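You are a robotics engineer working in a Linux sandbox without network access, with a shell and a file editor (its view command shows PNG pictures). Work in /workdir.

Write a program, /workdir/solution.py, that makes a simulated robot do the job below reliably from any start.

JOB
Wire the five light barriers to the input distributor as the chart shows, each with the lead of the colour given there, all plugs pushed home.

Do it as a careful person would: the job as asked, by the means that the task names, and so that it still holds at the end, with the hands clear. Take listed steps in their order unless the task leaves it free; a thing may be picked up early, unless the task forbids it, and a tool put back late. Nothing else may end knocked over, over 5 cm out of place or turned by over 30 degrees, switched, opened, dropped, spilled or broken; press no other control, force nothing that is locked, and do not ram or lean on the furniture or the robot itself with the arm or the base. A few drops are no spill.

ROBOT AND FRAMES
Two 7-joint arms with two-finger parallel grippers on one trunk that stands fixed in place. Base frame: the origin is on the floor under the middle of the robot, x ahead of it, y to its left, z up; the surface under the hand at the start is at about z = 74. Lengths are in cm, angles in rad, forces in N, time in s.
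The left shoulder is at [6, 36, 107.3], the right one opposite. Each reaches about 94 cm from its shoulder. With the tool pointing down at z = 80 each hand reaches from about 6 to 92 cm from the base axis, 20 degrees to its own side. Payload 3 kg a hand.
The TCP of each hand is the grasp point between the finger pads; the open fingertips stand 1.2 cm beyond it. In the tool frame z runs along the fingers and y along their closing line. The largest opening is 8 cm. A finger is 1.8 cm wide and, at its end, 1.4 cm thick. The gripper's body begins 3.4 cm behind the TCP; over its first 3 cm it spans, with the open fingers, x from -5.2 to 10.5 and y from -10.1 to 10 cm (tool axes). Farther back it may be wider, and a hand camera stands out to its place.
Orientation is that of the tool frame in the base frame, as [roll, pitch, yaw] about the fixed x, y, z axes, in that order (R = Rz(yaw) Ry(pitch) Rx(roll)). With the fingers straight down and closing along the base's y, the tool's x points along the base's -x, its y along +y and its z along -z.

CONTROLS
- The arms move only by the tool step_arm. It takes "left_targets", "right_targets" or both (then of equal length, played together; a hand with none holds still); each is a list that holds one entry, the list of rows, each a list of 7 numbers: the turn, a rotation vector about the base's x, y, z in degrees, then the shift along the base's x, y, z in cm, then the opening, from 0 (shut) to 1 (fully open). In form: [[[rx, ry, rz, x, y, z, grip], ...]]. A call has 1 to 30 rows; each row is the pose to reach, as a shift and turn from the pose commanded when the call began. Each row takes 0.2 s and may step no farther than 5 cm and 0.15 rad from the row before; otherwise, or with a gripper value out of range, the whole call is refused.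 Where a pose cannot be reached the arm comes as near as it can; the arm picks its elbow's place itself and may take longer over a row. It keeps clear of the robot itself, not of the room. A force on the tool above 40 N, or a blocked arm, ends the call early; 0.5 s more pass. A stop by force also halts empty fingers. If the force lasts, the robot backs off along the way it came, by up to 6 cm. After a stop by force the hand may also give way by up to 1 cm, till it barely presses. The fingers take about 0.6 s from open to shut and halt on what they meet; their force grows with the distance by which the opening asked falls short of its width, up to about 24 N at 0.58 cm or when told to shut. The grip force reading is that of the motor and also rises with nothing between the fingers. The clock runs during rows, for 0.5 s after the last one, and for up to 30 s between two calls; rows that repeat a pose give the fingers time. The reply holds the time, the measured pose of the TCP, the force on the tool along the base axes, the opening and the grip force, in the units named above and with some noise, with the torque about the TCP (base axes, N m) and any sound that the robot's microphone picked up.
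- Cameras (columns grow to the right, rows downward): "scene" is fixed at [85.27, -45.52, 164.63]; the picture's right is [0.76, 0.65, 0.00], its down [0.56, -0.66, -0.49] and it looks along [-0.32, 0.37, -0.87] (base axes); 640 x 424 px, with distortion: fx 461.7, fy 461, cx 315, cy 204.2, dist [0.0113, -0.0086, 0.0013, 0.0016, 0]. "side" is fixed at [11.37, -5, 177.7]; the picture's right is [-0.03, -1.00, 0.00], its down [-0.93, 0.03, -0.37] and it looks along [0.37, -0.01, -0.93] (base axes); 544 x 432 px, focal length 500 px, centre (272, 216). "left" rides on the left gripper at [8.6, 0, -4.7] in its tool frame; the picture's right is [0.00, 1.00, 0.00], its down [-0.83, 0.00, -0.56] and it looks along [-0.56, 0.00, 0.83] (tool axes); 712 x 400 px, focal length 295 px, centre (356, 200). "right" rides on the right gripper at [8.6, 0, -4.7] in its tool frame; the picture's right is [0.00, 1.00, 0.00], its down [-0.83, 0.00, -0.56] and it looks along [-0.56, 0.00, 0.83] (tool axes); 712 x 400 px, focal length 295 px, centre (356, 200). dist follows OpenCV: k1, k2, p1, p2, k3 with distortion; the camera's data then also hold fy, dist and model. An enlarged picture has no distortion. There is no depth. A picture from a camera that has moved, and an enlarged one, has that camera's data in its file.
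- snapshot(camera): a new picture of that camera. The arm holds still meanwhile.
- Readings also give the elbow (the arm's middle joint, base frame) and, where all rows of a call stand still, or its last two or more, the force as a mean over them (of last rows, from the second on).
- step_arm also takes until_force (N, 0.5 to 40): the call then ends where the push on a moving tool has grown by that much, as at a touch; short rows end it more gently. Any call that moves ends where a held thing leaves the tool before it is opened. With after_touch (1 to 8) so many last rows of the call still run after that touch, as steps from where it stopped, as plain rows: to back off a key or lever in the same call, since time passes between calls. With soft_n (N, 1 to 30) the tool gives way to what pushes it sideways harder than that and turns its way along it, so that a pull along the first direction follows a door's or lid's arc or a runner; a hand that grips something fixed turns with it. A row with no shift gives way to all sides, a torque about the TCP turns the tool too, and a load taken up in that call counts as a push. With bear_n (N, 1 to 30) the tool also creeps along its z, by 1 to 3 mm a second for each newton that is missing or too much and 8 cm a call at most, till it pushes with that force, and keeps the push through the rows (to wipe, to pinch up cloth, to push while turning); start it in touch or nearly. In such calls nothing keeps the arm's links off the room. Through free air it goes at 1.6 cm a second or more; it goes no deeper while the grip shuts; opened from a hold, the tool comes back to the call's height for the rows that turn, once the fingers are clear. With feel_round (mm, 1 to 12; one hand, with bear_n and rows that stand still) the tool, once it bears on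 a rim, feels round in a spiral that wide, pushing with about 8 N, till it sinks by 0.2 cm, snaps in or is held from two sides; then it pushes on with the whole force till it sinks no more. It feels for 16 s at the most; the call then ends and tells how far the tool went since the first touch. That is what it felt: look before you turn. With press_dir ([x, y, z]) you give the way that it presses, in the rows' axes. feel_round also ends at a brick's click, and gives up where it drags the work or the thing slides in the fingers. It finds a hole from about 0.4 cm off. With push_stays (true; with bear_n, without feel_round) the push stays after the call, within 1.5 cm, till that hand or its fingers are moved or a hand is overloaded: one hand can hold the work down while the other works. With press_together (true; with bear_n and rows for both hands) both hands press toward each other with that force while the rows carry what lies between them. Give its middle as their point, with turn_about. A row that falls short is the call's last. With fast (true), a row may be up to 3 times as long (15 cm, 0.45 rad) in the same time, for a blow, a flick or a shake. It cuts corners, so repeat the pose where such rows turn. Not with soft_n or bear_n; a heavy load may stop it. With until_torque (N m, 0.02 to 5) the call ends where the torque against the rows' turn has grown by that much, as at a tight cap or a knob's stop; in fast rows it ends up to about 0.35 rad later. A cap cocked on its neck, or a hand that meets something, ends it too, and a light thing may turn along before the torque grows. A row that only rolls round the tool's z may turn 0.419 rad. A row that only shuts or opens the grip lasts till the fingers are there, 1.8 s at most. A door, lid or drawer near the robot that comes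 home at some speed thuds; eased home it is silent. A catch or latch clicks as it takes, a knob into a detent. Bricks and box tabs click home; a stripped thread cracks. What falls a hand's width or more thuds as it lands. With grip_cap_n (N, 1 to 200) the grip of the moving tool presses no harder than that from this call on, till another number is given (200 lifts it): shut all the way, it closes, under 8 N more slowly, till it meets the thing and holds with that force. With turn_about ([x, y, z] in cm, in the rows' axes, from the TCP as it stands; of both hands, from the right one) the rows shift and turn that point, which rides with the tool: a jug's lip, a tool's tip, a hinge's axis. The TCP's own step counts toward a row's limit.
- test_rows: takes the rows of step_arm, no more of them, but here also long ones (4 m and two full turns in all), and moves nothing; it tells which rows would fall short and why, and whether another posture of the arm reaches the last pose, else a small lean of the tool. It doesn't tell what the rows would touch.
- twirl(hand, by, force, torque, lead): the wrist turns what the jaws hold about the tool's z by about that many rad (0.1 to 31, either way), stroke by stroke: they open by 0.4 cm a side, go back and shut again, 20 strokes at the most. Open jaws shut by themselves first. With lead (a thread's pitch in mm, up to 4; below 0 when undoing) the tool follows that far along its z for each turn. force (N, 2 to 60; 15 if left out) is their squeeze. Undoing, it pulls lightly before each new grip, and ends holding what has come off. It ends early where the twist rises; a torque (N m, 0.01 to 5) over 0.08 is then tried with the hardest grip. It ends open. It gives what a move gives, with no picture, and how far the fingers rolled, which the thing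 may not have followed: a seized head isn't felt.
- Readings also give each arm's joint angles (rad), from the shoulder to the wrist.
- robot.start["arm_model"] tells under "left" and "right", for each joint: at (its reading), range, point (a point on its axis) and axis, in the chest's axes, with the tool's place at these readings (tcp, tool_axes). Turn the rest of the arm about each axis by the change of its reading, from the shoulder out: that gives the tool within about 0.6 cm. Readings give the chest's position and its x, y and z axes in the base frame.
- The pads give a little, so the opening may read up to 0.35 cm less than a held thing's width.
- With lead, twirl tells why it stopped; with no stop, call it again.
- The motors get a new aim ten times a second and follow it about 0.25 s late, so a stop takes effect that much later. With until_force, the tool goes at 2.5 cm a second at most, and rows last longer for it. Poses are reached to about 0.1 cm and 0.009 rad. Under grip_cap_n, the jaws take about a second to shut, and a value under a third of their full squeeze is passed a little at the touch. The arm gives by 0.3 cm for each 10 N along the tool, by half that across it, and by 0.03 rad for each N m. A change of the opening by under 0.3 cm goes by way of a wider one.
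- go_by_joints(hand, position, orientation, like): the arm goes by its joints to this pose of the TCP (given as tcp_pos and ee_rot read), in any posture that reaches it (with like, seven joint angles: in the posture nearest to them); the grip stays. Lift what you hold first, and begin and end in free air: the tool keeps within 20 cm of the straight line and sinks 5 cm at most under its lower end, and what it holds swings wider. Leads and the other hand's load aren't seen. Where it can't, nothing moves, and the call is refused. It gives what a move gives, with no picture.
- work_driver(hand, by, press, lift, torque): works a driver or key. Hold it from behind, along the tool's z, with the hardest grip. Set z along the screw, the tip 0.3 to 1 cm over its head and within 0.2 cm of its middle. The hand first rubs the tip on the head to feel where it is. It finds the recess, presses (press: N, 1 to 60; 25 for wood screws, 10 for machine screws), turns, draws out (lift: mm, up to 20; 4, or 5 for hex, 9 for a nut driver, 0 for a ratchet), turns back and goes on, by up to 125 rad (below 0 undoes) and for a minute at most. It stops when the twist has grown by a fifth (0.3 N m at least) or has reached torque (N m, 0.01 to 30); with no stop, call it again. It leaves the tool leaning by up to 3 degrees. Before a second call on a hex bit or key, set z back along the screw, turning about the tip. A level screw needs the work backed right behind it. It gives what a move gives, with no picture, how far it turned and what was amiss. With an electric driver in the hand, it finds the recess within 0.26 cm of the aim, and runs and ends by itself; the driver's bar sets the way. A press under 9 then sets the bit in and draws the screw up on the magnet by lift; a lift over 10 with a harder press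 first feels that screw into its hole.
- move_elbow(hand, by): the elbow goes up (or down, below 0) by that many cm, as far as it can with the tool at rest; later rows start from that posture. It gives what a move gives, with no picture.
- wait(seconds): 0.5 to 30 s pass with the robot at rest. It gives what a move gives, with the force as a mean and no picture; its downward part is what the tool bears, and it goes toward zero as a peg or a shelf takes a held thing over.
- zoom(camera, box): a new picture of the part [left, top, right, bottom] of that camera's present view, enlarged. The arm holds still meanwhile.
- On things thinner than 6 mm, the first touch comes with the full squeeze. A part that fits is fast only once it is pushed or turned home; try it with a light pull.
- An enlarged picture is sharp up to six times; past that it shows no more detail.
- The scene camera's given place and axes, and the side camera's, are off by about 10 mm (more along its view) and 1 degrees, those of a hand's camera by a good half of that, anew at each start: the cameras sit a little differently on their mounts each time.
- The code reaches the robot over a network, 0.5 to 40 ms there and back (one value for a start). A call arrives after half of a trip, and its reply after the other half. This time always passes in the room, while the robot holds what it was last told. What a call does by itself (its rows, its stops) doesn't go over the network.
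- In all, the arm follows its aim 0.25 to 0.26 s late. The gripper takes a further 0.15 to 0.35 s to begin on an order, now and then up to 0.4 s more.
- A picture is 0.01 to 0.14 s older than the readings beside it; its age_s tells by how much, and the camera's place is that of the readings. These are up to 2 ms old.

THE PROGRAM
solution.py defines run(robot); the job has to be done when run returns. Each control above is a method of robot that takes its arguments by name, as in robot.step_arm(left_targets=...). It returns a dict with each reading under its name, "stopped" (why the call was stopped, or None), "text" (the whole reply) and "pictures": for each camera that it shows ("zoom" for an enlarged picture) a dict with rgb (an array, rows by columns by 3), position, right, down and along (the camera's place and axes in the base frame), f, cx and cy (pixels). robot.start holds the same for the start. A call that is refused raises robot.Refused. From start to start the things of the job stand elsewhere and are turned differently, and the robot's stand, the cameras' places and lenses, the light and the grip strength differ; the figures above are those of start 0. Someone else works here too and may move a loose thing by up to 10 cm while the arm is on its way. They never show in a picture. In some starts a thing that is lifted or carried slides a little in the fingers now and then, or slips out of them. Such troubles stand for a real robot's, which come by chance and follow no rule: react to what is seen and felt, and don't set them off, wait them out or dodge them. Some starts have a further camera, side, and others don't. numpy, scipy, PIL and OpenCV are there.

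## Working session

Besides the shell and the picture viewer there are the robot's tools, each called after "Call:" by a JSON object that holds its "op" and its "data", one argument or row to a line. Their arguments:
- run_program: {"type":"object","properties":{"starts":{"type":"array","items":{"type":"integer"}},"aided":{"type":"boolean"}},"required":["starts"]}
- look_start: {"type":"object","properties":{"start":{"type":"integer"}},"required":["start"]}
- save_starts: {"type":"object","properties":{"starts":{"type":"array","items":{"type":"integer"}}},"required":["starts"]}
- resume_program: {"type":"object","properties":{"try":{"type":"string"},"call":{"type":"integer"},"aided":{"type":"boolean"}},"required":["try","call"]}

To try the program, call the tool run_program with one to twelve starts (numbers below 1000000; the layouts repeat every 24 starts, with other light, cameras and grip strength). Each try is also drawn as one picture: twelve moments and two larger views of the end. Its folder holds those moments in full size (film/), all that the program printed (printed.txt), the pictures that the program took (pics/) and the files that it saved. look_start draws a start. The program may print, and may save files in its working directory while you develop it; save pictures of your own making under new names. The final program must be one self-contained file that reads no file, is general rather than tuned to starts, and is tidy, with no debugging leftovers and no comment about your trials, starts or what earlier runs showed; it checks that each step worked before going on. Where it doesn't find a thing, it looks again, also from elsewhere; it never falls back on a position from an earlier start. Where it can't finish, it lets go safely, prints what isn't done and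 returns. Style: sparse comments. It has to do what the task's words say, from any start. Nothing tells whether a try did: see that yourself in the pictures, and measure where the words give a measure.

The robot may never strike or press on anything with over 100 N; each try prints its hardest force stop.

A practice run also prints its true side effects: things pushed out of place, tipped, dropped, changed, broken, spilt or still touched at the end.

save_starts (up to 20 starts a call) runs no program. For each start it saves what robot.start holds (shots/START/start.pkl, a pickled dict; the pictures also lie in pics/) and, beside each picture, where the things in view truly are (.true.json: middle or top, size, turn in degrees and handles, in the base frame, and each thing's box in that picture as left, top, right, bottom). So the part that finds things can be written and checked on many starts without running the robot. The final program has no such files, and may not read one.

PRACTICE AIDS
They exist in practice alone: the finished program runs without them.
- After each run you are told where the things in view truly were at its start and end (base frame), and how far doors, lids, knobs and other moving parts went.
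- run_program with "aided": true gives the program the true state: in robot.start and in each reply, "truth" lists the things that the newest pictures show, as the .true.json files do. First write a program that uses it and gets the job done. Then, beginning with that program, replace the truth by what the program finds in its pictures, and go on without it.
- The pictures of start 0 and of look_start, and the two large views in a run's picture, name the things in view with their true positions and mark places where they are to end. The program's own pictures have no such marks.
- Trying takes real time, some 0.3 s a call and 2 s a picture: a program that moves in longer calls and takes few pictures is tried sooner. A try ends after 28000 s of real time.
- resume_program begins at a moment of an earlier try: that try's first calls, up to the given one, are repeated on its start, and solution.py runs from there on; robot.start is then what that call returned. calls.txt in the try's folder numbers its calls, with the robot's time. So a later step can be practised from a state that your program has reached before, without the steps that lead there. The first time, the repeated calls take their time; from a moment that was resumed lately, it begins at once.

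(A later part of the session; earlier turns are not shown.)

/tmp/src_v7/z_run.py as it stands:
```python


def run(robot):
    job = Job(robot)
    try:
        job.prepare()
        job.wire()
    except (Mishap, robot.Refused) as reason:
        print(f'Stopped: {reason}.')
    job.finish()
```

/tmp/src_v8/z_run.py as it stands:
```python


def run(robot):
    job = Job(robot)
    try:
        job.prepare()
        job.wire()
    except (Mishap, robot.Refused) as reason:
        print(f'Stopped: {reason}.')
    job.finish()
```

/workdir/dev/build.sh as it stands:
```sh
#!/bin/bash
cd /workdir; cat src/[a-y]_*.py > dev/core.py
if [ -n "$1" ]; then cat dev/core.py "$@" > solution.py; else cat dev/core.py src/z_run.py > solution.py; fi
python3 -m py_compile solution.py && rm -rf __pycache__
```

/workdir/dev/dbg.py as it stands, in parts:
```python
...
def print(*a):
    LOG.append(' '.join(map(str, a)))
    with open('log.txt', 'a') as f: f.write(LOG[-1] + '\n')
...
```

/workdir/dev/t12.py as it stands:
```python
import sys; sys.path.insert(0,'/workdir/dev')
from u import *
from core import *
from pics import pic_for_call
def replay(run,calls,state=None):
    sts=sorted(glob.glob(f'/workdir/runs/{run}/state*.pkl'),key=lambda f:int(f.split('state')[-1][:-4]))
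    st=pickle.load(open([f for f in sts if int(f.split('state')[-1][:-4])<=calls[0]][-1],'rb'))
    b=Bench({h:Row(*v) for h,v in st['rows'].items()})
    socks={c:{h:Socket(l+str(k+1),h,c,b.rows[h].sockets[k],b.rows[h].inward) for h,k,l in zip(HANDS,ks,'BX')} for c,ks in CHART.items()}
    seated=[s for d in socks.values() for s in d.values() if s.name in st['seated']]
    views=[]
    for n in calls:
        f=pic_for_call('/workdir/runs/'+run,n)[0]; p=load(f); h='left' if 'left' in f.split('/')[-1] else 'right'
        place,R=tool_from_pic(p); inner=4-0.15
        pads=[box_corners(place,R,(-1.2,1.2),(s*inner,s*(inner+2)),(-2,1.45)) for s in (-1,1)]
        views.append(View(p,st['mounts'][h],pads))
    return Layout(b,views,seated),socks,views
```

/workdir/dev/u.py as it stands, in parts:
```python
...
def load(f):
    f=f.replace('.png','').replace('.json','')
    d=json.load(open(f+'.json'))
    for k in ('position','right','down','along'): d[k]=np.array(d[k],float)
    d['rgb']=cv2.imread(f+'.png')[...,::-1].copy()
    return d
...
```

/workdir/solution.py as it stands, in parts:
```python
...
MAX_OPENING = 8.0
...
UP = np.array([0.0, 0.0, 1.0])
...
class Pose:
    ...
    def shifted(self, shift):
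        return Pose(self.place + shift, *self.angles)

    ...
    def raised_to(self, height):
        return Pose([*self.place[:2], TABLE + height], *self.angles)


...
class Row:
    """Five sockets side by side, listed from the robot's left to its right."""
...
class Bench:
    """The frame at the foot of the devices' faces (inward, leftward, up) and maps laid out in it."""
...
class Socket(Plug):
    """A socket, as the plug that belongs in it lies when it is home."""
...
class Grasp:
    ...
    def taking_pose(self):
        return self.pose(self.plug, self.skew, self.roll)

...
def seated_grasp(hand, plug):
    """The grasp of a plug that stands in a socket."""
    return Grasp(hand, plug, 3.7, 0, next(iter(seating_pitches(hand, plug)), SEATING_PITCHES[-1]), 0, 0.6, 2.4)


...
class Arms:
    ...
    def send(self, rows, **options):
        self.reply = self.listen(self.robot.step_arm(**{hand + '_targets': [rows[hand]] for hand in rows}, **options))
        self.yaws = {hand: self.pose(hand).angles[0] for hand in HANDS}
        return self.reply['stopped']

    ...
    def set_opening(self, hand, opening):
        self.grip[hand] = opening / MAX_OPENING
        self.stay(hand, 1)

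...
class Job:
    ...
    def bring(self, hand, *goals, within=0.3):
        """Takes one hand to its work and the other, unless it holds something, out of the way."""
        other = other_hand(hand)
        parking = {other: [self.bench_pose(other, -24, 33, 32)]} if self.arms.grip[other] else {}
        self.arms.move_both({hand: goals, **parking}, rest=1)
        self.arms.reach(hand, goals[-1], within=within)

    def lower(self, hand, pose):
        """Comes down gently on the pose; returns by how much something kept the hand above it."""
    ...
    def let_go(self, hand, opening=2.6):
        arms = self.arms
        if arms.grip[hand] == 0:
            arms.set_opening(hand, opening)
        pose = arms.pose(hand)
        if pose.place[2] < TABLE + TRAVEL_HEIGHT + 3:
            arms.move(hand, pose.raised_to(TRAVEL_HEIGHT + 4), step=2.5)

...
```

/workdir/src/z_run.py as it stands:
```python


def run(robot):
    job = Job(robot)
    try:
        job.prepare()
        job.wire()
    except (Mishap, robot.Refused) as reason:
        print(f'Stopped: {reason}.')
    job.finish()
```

View /workdir/runs/028_start104/film.png

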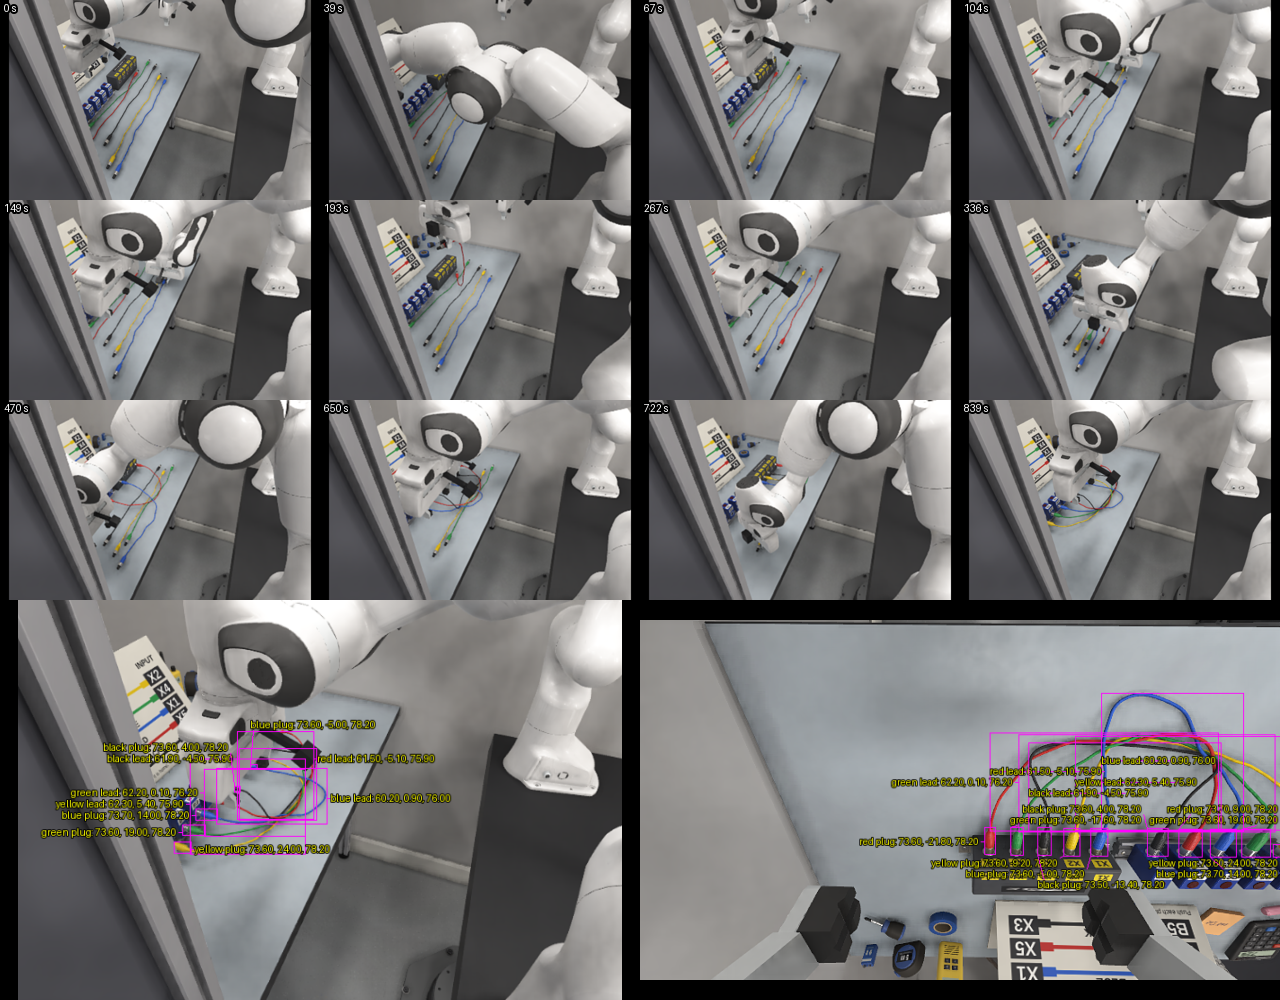

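```bash
cd /workdir && tail -12 runs/028_start104/calls.txt; ls runs/028_start104/pics | tail -8; python - <<'E'
import glob, json, cv2, numpy as np
fs = sorted(glob.glob('runs/028_start104/pics/*_right.png'))[-1:]
for f in fs:
    d = json.load(open(f[:-4]+'.json'))
    print(f, {k:v for k,v in d.items() if k!='rgb'})
    im = cv2.imread(f)
    print(im.shape)
    cv2.imwrite('view/m.png', cv2.resize(im, None, fx=2, fy=2, interpolation=cv2.INTER_CUBIC))
E
```

```text
481 817.4 s step_arm
482 822.6 s step_arm
483 823.7 s step_arm
484 824.4 s step_arm
485 826.7 s step_arm
486 830.8 s step_arm
487 831.9 s step_arm
488 833.2 s step_arm
489 835.7 s step_arm
490 835.7 s snapshot
491 835.8 s snapshot
492 838.6 s step_arm
521_left.json
521_left.png
525_left.json
525_left.png
542_left.json
542_left.png
543_right.json
543_right.png
runs/028_start104/pics/543_right.png {'position': [64.5, -13.49, 99.76], 'right': [-0.0026, 1.0, 0.0018], 'down': [0.8276, 0.0011, 0.5613], 'along': [0.5613, 0.0029, -0.8276], 'f': 294.6, 'cx': 356.0, 'cy': 200.0, 'age_s': 0.045}
(400, 712, 3)
```

View /workdir/view/m.png

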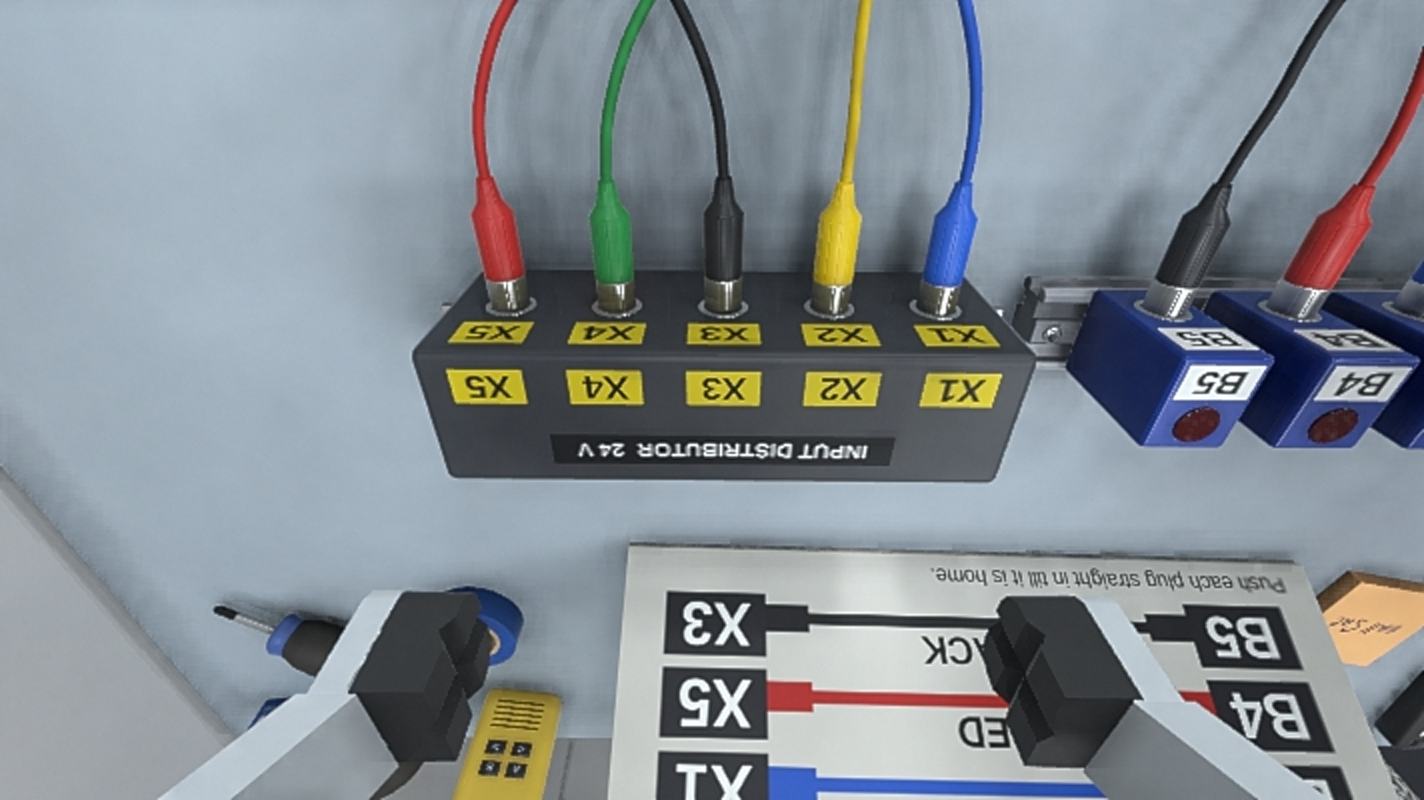

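```bash
cd /workdir && ls runs | awk -F_ '{print $1}' | uniq -c | tr '\n' ' '; echo; cat dev/dbg.py | head -150; grep -l "pop" runs/*/log.txt | head -20
```

```text
      1 003       1 004       6 005       1 006       1 007       1 008       1 009      12 010      12 011       4 012       8 013       4 014       1 015       1 016       4 017       8 018      10 019       1 020       5 021       1 022       4 023       1 024       6 025       1 026      12 027      12 028 


import pickle, time, traceback, os
LIMIT = 40
RESUME = None
AIDED = False
TRACK = []
import builtins
LOG = []
def print(*a):
    LOG.append(' '.join(map(str, a)))
    with open('log.txt', 'a') as f: f.write(LOG[-1] + '\n')
def _f(job, p): return '(%.1f %.1f %.1f)' % tuple(job.bench.local(p))
class Stop(Exception): pass
class Dbg(Job):
    n = 0
    def __init__(self, robot):
        super().__init__(robot)
        self.calls = 0
        job = self
        class R:
            start = robot.start; Refused = robot.Refused
            def __getattr__(s, name):
                def call(**kw):
                    r = getattr(robot, name)(**kw); job.calls += 1
                    extra = [l for l in r['text'].split('\n') if l.startswith(('heard', 'the left', 'the right')) or 'short' in l]
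                    if name == 'step_arm' and (r['stopped'] or extra) and 'heard: snap' not in extra and not (kw.get('until_force') == 2 and 'as much' in (r['stopped'] or '') and len(extra) == 0):
                        h = 'left' if 'left_targets' in kw else 'right'
                        print('   #%d' % job.calls, h[0], [k for k in kw if 'targets' not in k], r[h + '_tcp_pos'], r[h + '_ft_force'], r[h + '_grip_width'], (r['stopped'] or '')[8:75], [e.replace('tool went since the first touch','')[:110] for e in extra if not e.startswith('stopped')])
                    job.last = r
                    if 'left_elbow' in r: TRACK.append((job.calls, name, r['clock'], {h: (r[h + '_joint angles'], r[h + '_elbow'], r[h + '_tcp_pos'], r[h + '_ee_rot']) for h in HANDS}))
                    return r
                return call
        self.arms.robot = R()
    def state(self):
        pickle.dump(dict(rows={h: (r.centre, r.yaw, r.pitch) for h, r in self.bench.rows.items()}, mounts=self.arms.mounts,
                         seated=[s.name for s in self.seated], calls=self.calls), open('state%03d.pkl' % self.calls, 'wb'))
    def show(self, tag):
        L = self.layout
        print(tag, '#%d t=%.0f' % (self.calls, self.arms.reply['clock']), ' '.join('%s(%.0f,%.0f,%.0f|%.2f)' % (p.colour[:3], *self.bench.local(p.middle)[:2], p.yaw, p.quality) for p in sorted(L.loose, key=lambda p: p.colour)), 'MISSING %s' % L.missing() if L.missing() else '')
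    def survey(self):
        self.state()
        v = super().survey(); self.show('SURVEY')
        return v
    def look_down_on(self, hand, point):
        v = super().look_down_on(hand, point); print('   close #%d' % self.calls, _f(self, point), 'from', _f(self, v.place))
        return v
    def choose_step(self):
        st = super().choose_step()
        if not st: self.show('NO STEP')
        self.n += 1
        if LIMIT and self.n > LIMIT: raise Stop()
        return st
    def perform(self, st):
        g = st.grasp
        print('STEP %.1f %s %s %s s%.1f k%.0f p%.0f r%.0f d%.2f c%.1f' % (st.cost, '/'.join(st.key), st.socket.name if st.socket else '', _f(self, g.plug.middle), g.along, g.skew, g.pitch, g.roll, g.depth, g.cost)
              + (' tow %s>%s rest %s' % (_f(self, st.tow[0]), _f(self, st.tow[1]), _f(self, st.tow[2].middle)) if st.tow else '') + (' to %s %.0f' % (_f(self, st.pose.place), st.pose.angles[0]) if st.pose else ''))
        return super().perform(st)
    def lower(self, hand, pose):
        r = super().lower(hand, pose)
        if abs(r) > 0.12: print('   lower #%d left %.2f' % (self.calls, r))
        return r
    def straddle(self, g):
        opener = self.arms.open_slowly
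        def spy(hand, *a, **k):
            self.arms.look(hand); opener(hand, *a, **k); print('   RAKE #%d z %.2f' % (self.calls, self.arms.pose(hand).place[2] - g.taking_pose().place[2]), self.arms.opening(hand))
        self.arms.open_slowly = spy
        try: super().straddle(g)
        finally: del self.arms.open_slowly
    def truth_held(self, grasp, tag):
        if not AIDED or grasp.on_cable: return
        r = self.arms.robot.snapshot(camera=grasp.hand); pose = self.arms.pose(grasp.hand)
        ts = [t for t in (r.get('truth') or []) if t['name'] == grasp.plug.colour + ' plug']
        if not ts: print('   truth', tag, 'none'); return
        t = min(ts, key=lambda t: math.dist(t['centre'], pose.place))
        sign = 1 if abs(grasp.skew) < 90 else -1
        want = pose.place + grasp.depth * pose.axes[:, 2] + sign * (grasp.along - 2.65) * heading(pose.angles[0])
        e = (np.array(t['centre']) - want) @ turn('z', pose.angles[0])
        print('   truth %s err %.2f %.2f %.2f tilt %s span %s w %.2f' % (tag, *e, t['tilt'], t['foot_top_z'], self.arms.opening(grasp.hand)))
    def pick(self, g):
        if self.held: print('   second', _f(self, g.plug.middle), 'yaw %.0f s%.1f k%.0f p%.0f r%.0f d%.2f c%.1f' % (g.plug.yaw, g.along, g.skew, g.pitch, g.roll, g.depth, g.cost))
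        super().pick(g)
        if not g.on_cable and not 1.28 < self.arms.opening(g.hand) < 1.43: print('   picked w', self.arms.opening(g.hand))
    def push_home(self, grasp, socket, force):
        self.truth_held(grasp, 'before')
        t = self.arms.reply['clock']
        r = super().push_home(grasp, socket, force)
        if 'snap' not in self.arms.sounds:
            v = self.arms.look(grasp.hand); self.arms.look_closely(grasp.hand, v, socket.outline(2))
        print('   push #%d' % self.calls, 'snap' in self.arms.sounds, 'sank %.2f' % r, 'off', np.round(self.arms.pose(grasp.hand).place - grasp.seating_pose(socket).place, 2), 'w', self.arms.opening(grasp.hand), 'pitch %.1f' % grasp.pitch)
        return r
    def gaps(self):
        self.state()
        judge = Matcher.judge; out = []
        def spy(m, plug):
            s = judge(m, plug); out.append('%.2f' % s.quality); return s
        Matcher.judge = spy
        g = super().gaps(); Matcher.judge = judge
        print('GAPS #%d' % self.calls, ' '.join('%s %.2f' % (s.name, v) for (h, s), v in g.items()), '| least q', min([o for o in out if float(o) > 0.1] or ['-']))
        return g
    def press_in(self, hand, socket, gap):
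        print('PRESS_IN', socket.name, gap); super().press_in(hand, socket, gap)
def run(robot):
    global AIDED; AIDED = 'truth' in robot.start
    np.set_printoptions(precision=2, suppress=True, linewidth=200)
    job = Dbg(robot)
    try:
        if RESUME:
            job.calls = RESUME['calls']; job.arms.mounts = {h: np.array(m) for h, m in RESUME['mounts'].items()}
            job.bench = job.arms.bench = Bench({h: Row(*v) for h, v in RESUME['rows'].items()})
            for colour, ks in {'yellow': (0, 1), 'green': (1, 3), 'blue': (2, 0), 'red': (3, 4), 'black': (4, 2)}.items():
                job.sockets[colour] = {}
                for h, k, l in zip(HANDS, ks, 'BX'):
                    row = job.bench.rows[h]; s = Socket(l + str(k + 1), h, colour, row.sockets[k], row.inward)
                    job.sockets[colour][h] = s
                    if s.name in RESUME['seated']: job.seated.append(s)
        else:
            job.prepare()
        job.wire()
    except (Mishap, Stop, robot.Refused) as reason:
        print(f'Stopped: {reason}.')
    except Exception:
        traceback.print_exc(); print(traceback.format_exc())
    job.finish()
    pickle.dump(TRACK, open('track.pkl', 'wb'))
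    builtins.print(' '.join(l.split()[2].replace('/left/', '<').replace('/right/', '>') for l in LOG if l.startswith('STEP') and '/seat' not in l), '| seats', sum(l.startswith('STEP') and '/seat' in l for l in LOG), 'pushes', sum(l.startswith('   push') for l in LOG), 'rakes', sum('RAKE' in l for l in LOG), 'leant', sum('leant' in l for l in LOG))
    for l in LOG:
        if l.startswith(('Trying', 'Stopped', 'Not done', 'All ten', 'PRESS', 'Traceback', 'NO STEP')): builtins.print(l[:400])
runs/021_start39/log.txt
runs/023_start48/log.txt
runs/023_start49/log.txt
runs/023_start50/log.txt
runs/023_start51/log.txt
runs/025_start52/log.txt
runs/025_start53/log.txt
runs/025_start54/log.txt
runs/025_start55/log.txt
runs/025_start56/log.txt
runs/025_start57/log.txt
```

```bash
cd /workdir && grep -h -i "gap" runs/027_*/log.txt | cut -c1-260 | head -30; echo; grep -h -B3 -A3 "heard.*snap\|snap" runs/027_start58/log.txt | cut -c1-260 | head -40
```

```text
GAPS #398 B1 0.01 B2 0.03 B3 0.01 B4 0.03 B5 0.01 X2 0.07 X4 0.03 X1 0.03 X5 0.01 X3 0.03 | least q 0.55
GAPS #433 B1 0.03 B2 0.03 B3 0.01 B4 0.01 B5 0.03 X2 0.01 X4 0.01 X1 0.03 X5 0.05 X3 0.01 | least q 0.56
GAPS #380 B1 0.01 B2 0.03 B3 0.03 B4 0.01 B5 0.01 X2 0.03 X4 0.01 X1 0.05 X5 0.01 X3 0.01 | least q 0.59
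GAPS #417 B1 0.03 B2 0.09 B3 0.07 B4 0.05 B5 0.03 X2 0.05 X4 0.03 X1 0.03 X5 0.03 X3 0.03 | least q 0.55
GAPS #440 B1 0.05 B3 0.03 B4 0.01 X2 0.05 X4 0.03 X1 0.01 X5 0.03 | least q 0.65
GAPS #518 B1 0.03 B2 0.01 B3 0.05 B4 0.01 B5 0.01 X2 0.05 X4 0.03 X1 0.01 X5 0.05 X3 0.01 | least q 0.52
GAPS #366 B1 0.11 B3 0.01 X2 0.03 X4 0.01 X1 0.01 | least q 0.57
GAPS #520 B1 0.07 B2 0.01 B3 0.03 B4 0.03 B5 0.03 X2 0.03 X4 0.01 X1 0.01 X5 0.03 X3 0.05 | least q 0.58
GAPS #408 B1 0.01 B2 0.07 B3 0.01 B4 0.01 B5 0.01 X2 0.09 X4 0.01 X1 0.03 X5 0.01 X3 0.01 | least q 0.55
GAPS #298 B1 0.01 B2 0.07 B3 0.01 B4 0.01 B5 0.01 X2 0.03 X4 0.03 X1 0.01 X5 0.01 X3 0.01 | least q 0.59
GAPS #368 B1 0.05 B2 0.15 B3 0.05 B4 0.07 B5 0.11 X2 0.09 X4 0.01 X1 0.01 X5 0.01 X3 0.03 | least q 0.53
GAPS #436 B1 0.01 B2 0.07 B3 0.01 B4 0.05 B5 0.01 X2 0.01 X4 0.07 X1 0.03 X5 0.03 X3 0.03 | least q 0.55
GAPS #367 B1 0.05 B2 0.05 B3 0.03 B4 0.01 B5 0.03 X2 0.03 X4 0.03 X1 0.01 X5 0.01 X3 0.03 | least q 0.57
GAPS #396 B1 0.01 B2 0.03 B3 0.07 B4 0.01 B5 0.01 X2 0.03 X4 0.03 X1 0.03 X5 0.01 X3 0.01 | least q 0.61
```

```bash
cd /workdir && for f in runs/021_start39/log.txt runs/023_start48/log.txt runs/025_start52/log.txt runs/025_start53/log.txt; do echo == $f; grep -B3 -A2 "pop" $f | cut -c1-230 | head -24; done; echo; grep -h "push #" runs/027_*/log.txt | cut -c1-120 | head -40; grep -h "False" runs/0[12]*/log.txt | grep push | cut -c1-120 | head -40
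```

```text
== runs/021_start39/log.txt
STEP 12.1 black/left/lay  (-17.2 16.5 0.8) s4.3 k180 p0 r0 d0.96 c12.1 to (-22.6 16.1 1.8) -35
   #401 l ['until_force'] [60.88, 6.38, 76.36] [2.1, 0.7, -0.2] 1.35 in row 5 (left hand): the force on the tool changed by as much as w []
Trying again: stopped in row 5 (left hand): the force on the tool changed by as much as was asked; the commanded pose now lies on the row's line, as far along as the tool got.
   #403 l [] [60.8, 6.41, 88.06] [0.0, -0.8, -0.8] 2.56  ['heard: pop']
GAPS #412 B2 -0.05 B3 0.01 B4 -0.01 X2 0.11 X1 -0.07 X5 -0.05 X3 -0.03 | least q 0.46
SURVEY #416 t=803 bla(-20,17,146|0.74) gre(-18,-24,-118|0.78) yel(-10,23,9|0.77) 
== runs/023_start48/log.txt
   close #305 (-17.2 -23.9 0.8) from (-16.9 -24.2 19.4)
FORCED UNPLUG B4
STEP 0.0 red/left/lay  (-2.3 8.8 4.2) s3.7 k0 p0 r0 d0.60 c0.0 to (-16.0 15.8 1.5) 92
   #312 l [] [59.61, 4.16, 78.77] [0.3, 0.7, 0.1] 1.37  ['heard: pop']
   #318 l ['until_force'] [49.07, 10.95, 75.6] [-0.4, -0.1, 1.7] 1.37 in row 11 (left hand): the force on the tool changed by as much as  []
   lower #319 left 0.16
--
   close #432 (-14.0 12.9 0.8) from (-14.5 13.1 19.1)
FORCED UNPLUG X4
STEP 0.0 green/right/lay  (-2.2 -17.9 4.1) s3.7 k0 p0 r0 d0.60 c0.0 to (-23.0 -17.3 1.5) -102
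   #438 r [] [59.73, -22.78, 78.65] [0.6, 0.6, -0.2] 1.35  ['heard: pop']
GAPS #451 B1 0.01 B2 0.01 B3 0.03 B5 0.07 X2 0.07 X1 0.01 X5 0.01 X3 0.03 | least q 0.51
SURVEY #455 t=846 gre(-24,-19,-97|0.77) red(-14,13,127|0.79) 
--
SURVEY #595 t=1118 red(-2,-7,77|0.65) 
   close #598 (-2.2 -13.8 4.1) from (-3.7 -14.2 19.4)
STEP 20.4 black/right/lay  (-2.2 -13.8 4.1) s3.7 k0 p0 r0 d0.60 c0.0 to (-5.1 -32.3 1.5) -75
   #605 r [] [59.57, -18.66, 78.61] [0.5, -0.5, 0.4] 1.37  ['heard: pop']
GAPS #615 B1 0.11 B2 0.05 B3 0.03 B5 0.03 X2 0.19 X4 0.03 X1 0.09 X5 0.23 | least q 0.54
PRESS_IN X5 0.23000000000000087
== runs/025_start52/log.txt
   close #321 (-14.0 26.6 0.8) from (-14.1 26.0 19.6)
FORCED UNPLUG B5
STEP 0.0 black/left/lay  (-2.2 3.6 4.1) s3.7 k0 p0 r0 d0.60 c0.0 to (-18.0 23.3 1.5) 95
   #330 l [] [69.63, -1.03, 78.63] [-0.7, -0.5, 0.6] 1.38  ['heard: pop']
GAPS #341 B1 0.07 B3 0.05 X2 0.01 X1 0.01 X3 0.01 | least q 0.58
SURVEY #344 t=581 bla(-18,23,83|0.79) gre(-12,-22,-93|0.78) gre(-10,31,89|0.78) red(-14,27,91|0.81) red(-16,-27,-93|0.80) 
--
   close #442 (-18.2 23.5 0.8) from (-18.2 22.9 19.7)
FORCED UNPLUG X2
STEP 0.0 yellow/right/lay  (-2.3 -9.4 4.1) s3.7 k0 p0 r0 d0.60 c0.0 to (-22.0 -12.8 1.5) -101
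   #449 r [] [69.46, -14.1, 78.77] [0.1, 0.5, 0.5] 1.37  ['heard: pop']
GAPS #460 B1 0.05 B2 0.03 B3 0.01 B4 0.03 X4 0.03 X1 0.01 X5 0.03 X3 0.01 | least q 0.56
SURVEY #463 t=798 bla(-18,23,80|0.76) yel(-22,-14,-59|0.81) 
== runs/025_start53/log.txt
   close #319 (-10.9 -27.3 0.8) from (-11.4 -27.5 20.9)
FORCED UNPLUG B4
STEP 0.0 red/left/lay  (-2.2 8.8 4.2) s3.7 k0 p0 r0 d0.60 c0.0 to (-21.0 14.3 1.5) 99
   #327 l [] [69.47, 9.03, 78.78] [-0.1, 0.0, -0.3] 1.38  ['heard: pop']
GAPS #338 B2 0.05 B3 0.01 X4 0.01 X1 0.03 X5 0.03 | least q 0.63
SURVEY #341 t=574 bla(-20,-19,-92|0.80) bla(-14,34,83|0.75) red(-21,16,69|0.81) yel(-20,26,99|0.82) yel(-11,-27,-82|0.79) 
--
   close #439 (-20.7 17.3 0.8) from (-20.6 16.5 20.3)
FORCED UNPLUG X4
STEP 0.0 green/right/lay  (-2.3 -18.0 4.1) s3.7 k0 p0 r0 d0.60 c0.0 to (-19.0 -18.8 1.5) -96
   #448 r [] [69.51, -17.71, 78.68] [-0.5, 0.3, 0.2] 1.33  ['heard: pop']
GAPS #458 B1 0.05 B2 0.03 B3 0.01 B5 0.01 X2 0.01 X1 0.01 X5 0.01 X3 0.03 | least q 0.56
SURVEY #461 t=800 gre(-18,-26,-84|0.79) red(-21,17,63|0.77) 

   push #138 True sank 1.28 off [0.15 0.1  0.1 ] w 1.34 pitch 0.0
   push #163 True sank 1.11 off [-0.05  0.09  0.15] w 1.32 pitch 0.0
   push #188 True sank 1.20 off [0.04 0.1  0.12] w 1.37 pitch 0.0
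   push #212 True sank 1.17 off [ 0.13 -0.04  0.11] w 1.39 pitch 0.0
   push #233 True sank 1.31 off [0.13 0.08 0.27] w 1.32 pitch 0.0
   push #254 True sank 1.11 off [0.06 0.06 0.07] w 1.37 pitch 0.0
   push #277 True sank 1.14 off [-0.6   0.05  0.01] w 1.4 pitch 0.0
   push #331 False sank 0.61 off [-0.32 -0.02  0.36] w 1.38 pitch 0.0
   push #339 False sank 0.64 off [-0.11 -0.25 -0.06] w 1.39 pitch -5.0
   push #343 True sank 1.14 off [ 0.26 -0.02  0.03] w 1.39 pitch -10.5
   push #370 True sank 1.23 off [-0.01  0.02  0.05] w 1.37 pitch 0.0
   push #393 True sank 1.20 off [0.06 0.1  0.02] w 1.38 pitch 0.0
   push #185 True sank 1.10 off [0.33 0.06 0.1 ] w 1.35 pitch 0.0
   push #209 True sank 1.22 off [-0.01 -0.07  0.09] w 1.34 pitch 0.0
   push #232 True sank 1.04 off [-0.07 -0.08  0.04] w 1.34 pitch 0.0
   push #255 True sank 1.17 off [ 0.31  0.09 -0.01] w 1.35 pitch 0.0
   push #278 True sank 1.12 off [-0.08 -0.03  0.08] w 1.35 pitch 0.0
   push #303 True sank 1.14 off [0.23 0.07 0.04] w 1.35 pitch 0.0
   push #329 True sank 1.06 off [-0.02 -0.1   0.03] w 1.38 pitch 0.0
   push #379 True sank 1.24 off [0.06 0.05 0.17] w 1.36 pitch 0.0
   push #402 True sank 1.23 off [0.28 0.08 0.11] w 1.37 pitch 0.0
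   push #428 True sank 1.18 off [ 0.02 -0.03 -0.01] w 1.34 pitch 0.0
   push #160 True sank 1.23 off [-0.03  0.03  0.03] w 1.33 pitch 0.0
   push #183 True sank 1.23 off [ 0.14  0.04 -0.06] w 1.35 pitch 0.0
   push #208 True sank 1.10 off [-0.13  0.01  0.08] w 1.34 pitch 0.0
   push #231 True sank 1.20 off [ 0.11 -0.    0.05] w 1.36 pitch -9.0
   push #255 True sank 1.14 off [0.18 0.04 0.03] w 1.36 pitch 0.0
   push #278 True sank 1.24 off [0.14 0.03 0.08] w 1.39 pitch 0.0
   push #303 True sank 1.20 off [0.04 0.02 0.14] w 1.33 pitch 0.0
   push #325 True sank 1.20 off [ 0.03 -0.01  0.04] w 1.37 pitch 0.0
   push #350 True sank 1.20 off [0.2  0.02 0.09] w 1.35 pitch 0.0
   push #375 True sank 1.18 off [-0.06 -0.    0.04] w 1.34 pitch 0.0
   push #181 True sank 1.26 off [-0.25 -0.11  0.13] w 1.36 pitch 0.0
   push #210 True sank 1.18 off [-0.01  0.07  0.09] w 1.38 pitch -5.0
   push #236 True sank 1.25 off [-0.2  -0.15  0.21] w 1.37 pitch 0.0
   push #263 True sank 1.12 off [-0.04  0.01 -0.02] w 1.34 pitch 0.0
   push #286 True sank 1.29 off [-0.21 -0.18  0.21] w 1.37 pitch 0.0
   push #312 True sank 1.19 off [-0.05  0.07  0.01] w 1.34 pitch 0.0
   push #338 True sank 1.14 off [-0.12 -0.02 -0.02] w 1.36 pitch 0.0
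   push #361 True sank 1.22 off [-0.23 -0.15  0.08] w 1.38 pitch 0.0
   push #196 False sank 0.78 off [-0.84  0.16 -0.1 ] w 1.33 pitch -5.0
   push #440 False sank 0.83 off [-0.28  0.01 -0.15] w 1.37 pitch 0.0
   push #530 False sank 0.53 off [-0.45 -0.21  0.21] w 1.34 pitch 0.0
   push #538 False sank 0.67 off [-0.38  0.02  0.03] w 1.34 pitch -3.2
   push #546 False sank 0.57 off [-0.33 -0.2  -0.08] w 1.34 pitch -3.7
   push #531 False sank 0.55 off [-0.23 -0.05  0.1 ] w 1.37 pitch 0.0
   push #541 False sank 0.75 off [-0.13 -0.15 -0.02] w 1.34 pitch -1.9
   push #551 False sank 0.58 off [-0.11  0.02 -0.04] w 1.34 pitch -1.5
   push #204 False sank 0.64 off [-0.62 -0.11  0.02] w 1.34 pitch 7.7
   push #259 False sank 0.51 off [-0.8  -0.08 -0.03] w 1.38 pitch 12.4
   push #258 False sank 0.58 off [-0.61 -0.08 -0.19] w 1.32 pitch 12.4
   push #502 False sank 0.58 off [-0.44 -0.06  0.13] w 1.35 pitch 0.0
   push #210 False sank 0.65 off [-0.65  0.05 -0.06] w 1.33 pitch 7.7
   push #265 False sank 0.54 off [-0.7   0.02  0.08] w 1.36 pitch 12.4
   push #507 False sank 0.64 off [-0.38 -0.05  0.34] w 1.35 pitch 0.0
   push #517 False sank 0.67 off [-0.18 -0.09 -0.04] w 1.36 pitch -5.3
   push #208 False sank 0.95 off [-0.27 -0.16 -0.27] w 1.37 pitch 7.7
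   push #276 False sank 0.76 off [-0.37  0.16 -0.43] w 1.35 pitch 12.4
   push #294 False sank 0.66 off [-0.75 -0.03  0.03] w 1.35 pitch 13.7
   push #231 False sank 0.70 off [-0.9  -0.27  0.07] w 1.35 pitch 7.7
   push #289 False sank 0.61 off [-0.99 -0.07  0.1 ] w 1.34 pitch 12.4
   push #331 False sank 0.61 off [-0.32 -0.02  0.36] w 1.38 pitch 0.0
   push #339 False sank 0.64 off [-0.11 -0.25 -0.06] w 1.39 pitch -5.0
```

```bash
cd /workdir && ls runs/028_start104/pics | tr '\n' ' '; echo; ls shots | head -3; ls shots/*/ | head; cat $(ls shots/*/pics/*.true.json | head -1) | head -c 1500; ls runs/028_start104/film; cat dev/t21.py; cat dev/resume.py
```

```text
000_left.json 000_left.png 000_right.json 000_right.png 000_scene.json 000_scene.png 000_side.json 000_side.png 002_left.json 002_left.png 003_right.json 003_right.png 005_left.json 005_left.png 006_right.json 006_right.png 009_left.json 009_left.png 010_right.json 010_right.png 012_left.json 012_left.png 013_right.json 013_right.png 015_left.json 015_left.png 016_right.json 016_right.png 019_left.json 019_left.png 020_right.json 020_right.png 022_left.json 022_left.png 023_right.json 023_right.png 024_zoom.json 024_zoom.png 025_zoom.json 025_zoom.png 027_left.json 027_left.png 028_right.json 028_right.png 029_zoom.json 029_zoom.png 032_left.json 032_left.png 033_right.json 033_right.png 035_left.json 035_left.png 036_right.json 036_right.png 039_left.json 039_left.png 040_right.json 040_right.png 044_right.json 044_right.png 048_left.json 048_left.png 052_right.json 052_right.png 067_left.json 067_left.png 068_right.json 068_right.png 070_left.json 070_left.png 071_right.json 071_right.png 074_left.json 074_left.png 075_right.json 075_right.png 079_right.json 079_right.png 083_left.json 083_left.png 087_right.json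 087_right.png 104_left.json 104_left.png 105_right.json 105_right.png 108_left.json 108_left.png 109_right.json 109_right.png 111_left.json 111_left.png 112_right.json 112_right.png 116_right.json 116_right.png 120_left.json 120_left.png 124_right.json 124_right.png 141_left.json 141_left.png 142_right.json 142_right.png 144_left.json 144_left.png 145_right.json 145_right.png 148_left.json 148_left.png 149_right.json 149_right.png 152_left.json 152_left.png 156_left.json 156_left.png 170_right.json 170_right.png 173_right.json 173_right.png 197_left.json 197_left.png 198_right.json 198_right.png 200_left.json 200_left.png 201_right.json 201_right.png 203_left.json 203_left.png 204_right.json 204_right.png 208_right.json 208_right.png 212_left.json 212_left.png 216_right.json 216_right.png 231_left.json 231_left.png 234_left.json 234_left.png 256_left.json 256_left.png 257_right.json 257_right.png 260_left.json 260_left.png 264_left.json 264_left.png 283_left.json 283_left.png 284_right.json 284_right.png 287_right.json 287_right.png 292_right.json 292_right.png 312_left.json 312_left.png 313_right.json 313_right.png 317_right.json 317_right.png 320_right.json 320_right.png 340_left.json 340_left.png 341_right.json 341_right.png 345_left.json 345_left.png 348_left.json 348_left.png 365_left.json 365_left.png 366_right.json 366_right.png 369_left.json 369_left.png 372_left.json 372_left.png 393_left.json 393_left.png 394_right.json 394_right.png 397_right.json 397_right.png 400_right.json 400_right.png 417_left.json 417_left.png 418_right.json 418_right.png 422_right.json 422_right.png 425_right.json 425_right.png 444_left.json 444_left.png 445_right.json 445_right.png 448_right.json 448_right.png 451_right.json 451_right.png 469_left.json 469_left.png 470_right.json 470_right.png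 473_left.json 473_left.png 476_left.json 476_left.png 493_left.json 493_left.png 494_right.json 494_right.png 497_right.json 497_right.png 500_right.json 500_right.png 517_left.json 517_left.png 518_right.json 518_right.png 521_left.json 521_left.png 525_left.json 525_left.png 542_left.json 542_left.png 543_right.json 543_right.png 
0
1
10
shots/0/:
pics
start.pkl

shots/1/:
pics
start.pkl

shots/10/:
pics
{"time_s": 0.0, "things": [{"name": "yellow lead", "centre": [49.6, -2.3, 74.4], "corners": [[49.7, 21.7, 74.7], [49.7, 21.7, 74.7], [48.1, -26.4, 74.7], [48.1, -26.4, 74.7]], "top_z": 74.8}, {"name": "yellow plug", "centre": [49.5, 24.9, 74.7], "size": [1.5, 1.5, 5.3], "yaw": 3.0, "tilt": 90, "foot_top_z": [73.8, 75.6]}, {"name": "yellow plug", "centre": [48.2, -29.6, 74.7], "size": [1.5, 1.5, 5.3], "yaw": -178.0, "tilt": 90, "foot_top_z": [73.8, 75.6]}, {"name": "green lead", "centre": [60.8, -14.4, 74.3], "corners": [[63.2, -38.7, 74.7], [59.0, 9.9, 74.7], [59.0, 9.9, 74.7], [63.2, -38.7, 74.7]], "top_z": 74.8, "box": [0, 15, 324, 52]}, {"name": "green plug", "centre": [59.2, 13.2, 74.7], "size": [1.5, 1.5, 5.3], "yaw": -3.0, "tilt": 90, "foot_top_z": [73.8, 75.6], "box": [324, 10, 387, 29]}, {"name": "green plug", "centre": [63.3, -41.9, 74.7], "size": [1.5, 1.5, 5.3], "yaw": -178.0, "tilt": 90, "foot_top_z": [73.8, 75.6]}, {"name": "blue lead", "centre": [40.1, -14.9, 74.3], "corners": [[40.1, -39.3, 74.7], [39.7, 9.5, 74.7], [39.7, 9.5, 74.7], [40.1, -39.3, 74.7]], "top_z": 74.8}, {"name": "blue plug", "centre": [39.7, 12.7, 74.7], "size": [1.5, 1.5, 5.3], "yaw": 0.0, "tilt": 90, "foot_top_z": [73.8, 75.6]}, {"name": "blue plug", "centre": [40.2, -42.6, 74.7], "size": [1.5, 1.5, 5.3], "yaw": -180.0, "tilt": 90, "foot_top_z": [73.8, 75.6]}, {"name": "red lead", "centre":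 [62.6, 4.7, 74.3], "corners": [[62.7, -19.7, 74.7], [62.7, 29.2, 74.7], [62.7, 29.2, 74.7], [62.7, -100_0s.png
01_39s.png
02_67s.png
03_104s.png
04_149s.png
05_193s.png
06_267s.png
07_336s.png
08_470s.png
09_650s.png
10_722s.png
11_839s.png
from t12 import *
run=sys.argv[1]; L,socks,V=replay(run,list(map(int,sys.argv[2:]))); L.guess_missing()
for st in sorted(possible_steps(L,socks,set(COLOURS)),key=lambda s:s.cost): print(describe(L,st))
# usage: resume.py run call  (or none) -> sets RESUME in dbg.py and builds
import sys,re,pickle,os
s=open('/workdir/dev/dbg.py').read(); v='None'
if len(sys.argv)>2:
    st=pickle.load(open('/workdir/runs/%s/state%03d.pkl'%(sys.argv[1],int(sys.argv[2])),'rb'))
    v=repr(dict(rows={h:([float(x) for x in r[0]],float(r[1]),float(r[2])) for h,r in st['rows'].items()},mounts={h:m.tolist() for h,m in st['mounts'].items()},seated=st['seated'],calls=st['calls']))
s=re.sub(r'^RESUME = .*$',lambda m:'RESUME = '+v,s,flags=re.M); open('/workdir/dev/dbg.py','w').write(s)
os.system('cd /workdir; dev/build.sh dev/dbg.py')
```

```bash
cd /workdir && cp solution.py /tmp/solution_final_v8.py && cat > dev/latch.py <<'E'


def run(robot):
    job = Job(robot)
    arms = job.arms
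    rows = {'left': Row([75.0, 14, 78.15], 0, 5), 'right': Row([75.0, -13.4, 78.15], 0, 4.2)}
    job.bench = arms.bench = Bench(rows)
    out = open('log.txt', 'w')

    def truth(colour, y):
        r = robot.snapshot(camera='right')
        ts = [t for t in r.get('truth') or [] if t['name'] == colour + ' plug' and abs(t['centre'][1] - y) < 2]
        return [t['centre'] for t in ts]

    def note(tag, colour=None, y=None):
        r = arms.reply
        heard = [l for l in r['text'].splitlines() if l.startswith('heard')]
        print(tag, r['right_tcp_pos'], r['right_ft_force'], r['right_grip_width'], heard,
              truth(colour, y) if colour else '', file=out, flush=True)
        return heard

    for colour, k in (('black', 2), ('red', 4)):
        socket = Socket('X', 'right', colour, rows['right'].sockets[k], rows['right'].inward)
        y = socket.tip[1]
        grasp = seated_grasp('right', socket)
        pose = grasp.taking_pose()
        arms.grip['right'] = grasp.opening / MAX_OPENING
        job.bring('right', pose.shifted(-4 * socket.direction).raised_to(12), pose.shifted(3 * UP))
        note('above', colour, y)
        job.lower('right', pose)
        arms.set_opening('right', 0)
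        note('held', colour, y)

        def creep(d):
            arms.send({'right': [[0, 0, 0, d, 0, 0, 0]] * 3})

        for i in range(30):
            creep(0.03)
            note('in', colour if i % 2 == 0 else None, y)
            if abs(arms.reply['right_ft_force'][0]) > 12:
                break
        extra = None
        for i in range(70):
            creep(-0.03)
            if note('out', colour if i % 2 == 0 else None, y) and extra is None:
                extra = i + 6
            if i == extra:
                break
        extra = None
        for i in range(70):
            creep(0.03)
            if note('in2', colour if i % 2 == 0 else None, y) and extra is None:
                extra = i + 8
            if i == extra or abs(arms.reply['right_ft_force'][0]) > 22:
                break
        job.let_go('right')
        note('released', colour, y)
E
dev/build.sh dev/latch.py && echo ok
```

```text
ok
```

Call:
{"op": "resume_program", "data": {
  "try": "runs/028_start104",
  "call": 492,
  "aided": true
}}

```text
start 104: the program ran to its end; ended at 1130 s after 388 calls; force stops 0; side effects: none; picture: runs/029_start104/film.png
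truly, at the start (base frame, cm): yellow lead middle [58.9, 6.8, 74.3]; yellow plug middle [57.5, 34.4, 74.7], turned 3.0 degrees; yellow plug middle [60.0, -20.8, 74.7], turned -177.0 degrees; green lead middle [71.6, -4.1, 74.3]; green plug middle [74.2, 23.4, 74.7], turned -6.0 degrees; green plug middle [71.3, -31.7, 74.7], turned -175.0 degrees; blue lead middle [54.9, 9.1, 74.3]; blue plug middle [53.6, 36.7, 74.7], turned 2.0 degrees; blue plug middle [55.8, -18.5, 74.7], turned -178.0 degrees; red lead middle [70.3, 8.4, 74.4]; red plug middle [68.7, 36.0, 74.7], turned -176.0 degrees; red plug middle [72.8, -19.0, 74.7], turned 3.0 degrees; black lead middle [64.8, -1.2, 74.3]; black plug middle [63.6, 26.4, 74.7], turned 2.0 degrees; black plug middle [65.8, -28.8, 74.7], turned -178.0 degrees
truly, at the end (base frame, cm): yellow lead middle [62.3, 5.4, 75.8]; yellow plug middle [73.6, 24.0, 78.2], turned -90.0 degrees; yellow plug middle [73.6, -9.2, 78.2], turned -91.0 degrees; green lead middle [62.2, 0.3, 76.2]; green plug middle [73.6, 19.0, 78.2], turned -90.0 degrees; green plug middle [73.6, -17.6, 78.2], turned -91.0 degrees; blue lead middle [60.2, 0.9, 76.0]; blue plug middle [73.7, 14.0, 78.2], turned -90.0 degrees; blue plug middle [73.6, -5.0, 78.2], turned -91.0 degrees; red lead middle [61.5, -5.2, 75.9]; red plug middle [73.7, 9.0, 78.2], turned -90.0 degrees; red plug middle [73.6, -21.8, 78.2], turned -93.0 degrees; black lead middle [62.0, -4.5, 75.9]; black plug middle [73.6, 4.0, 78.2], turned -91.0 degrees; black plug middle [73.6, -13.4, 78.2], turned -90.0 degrees; insulating tape middle [100.5, -30.0, 74.9], turned -90.0 degrees
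```

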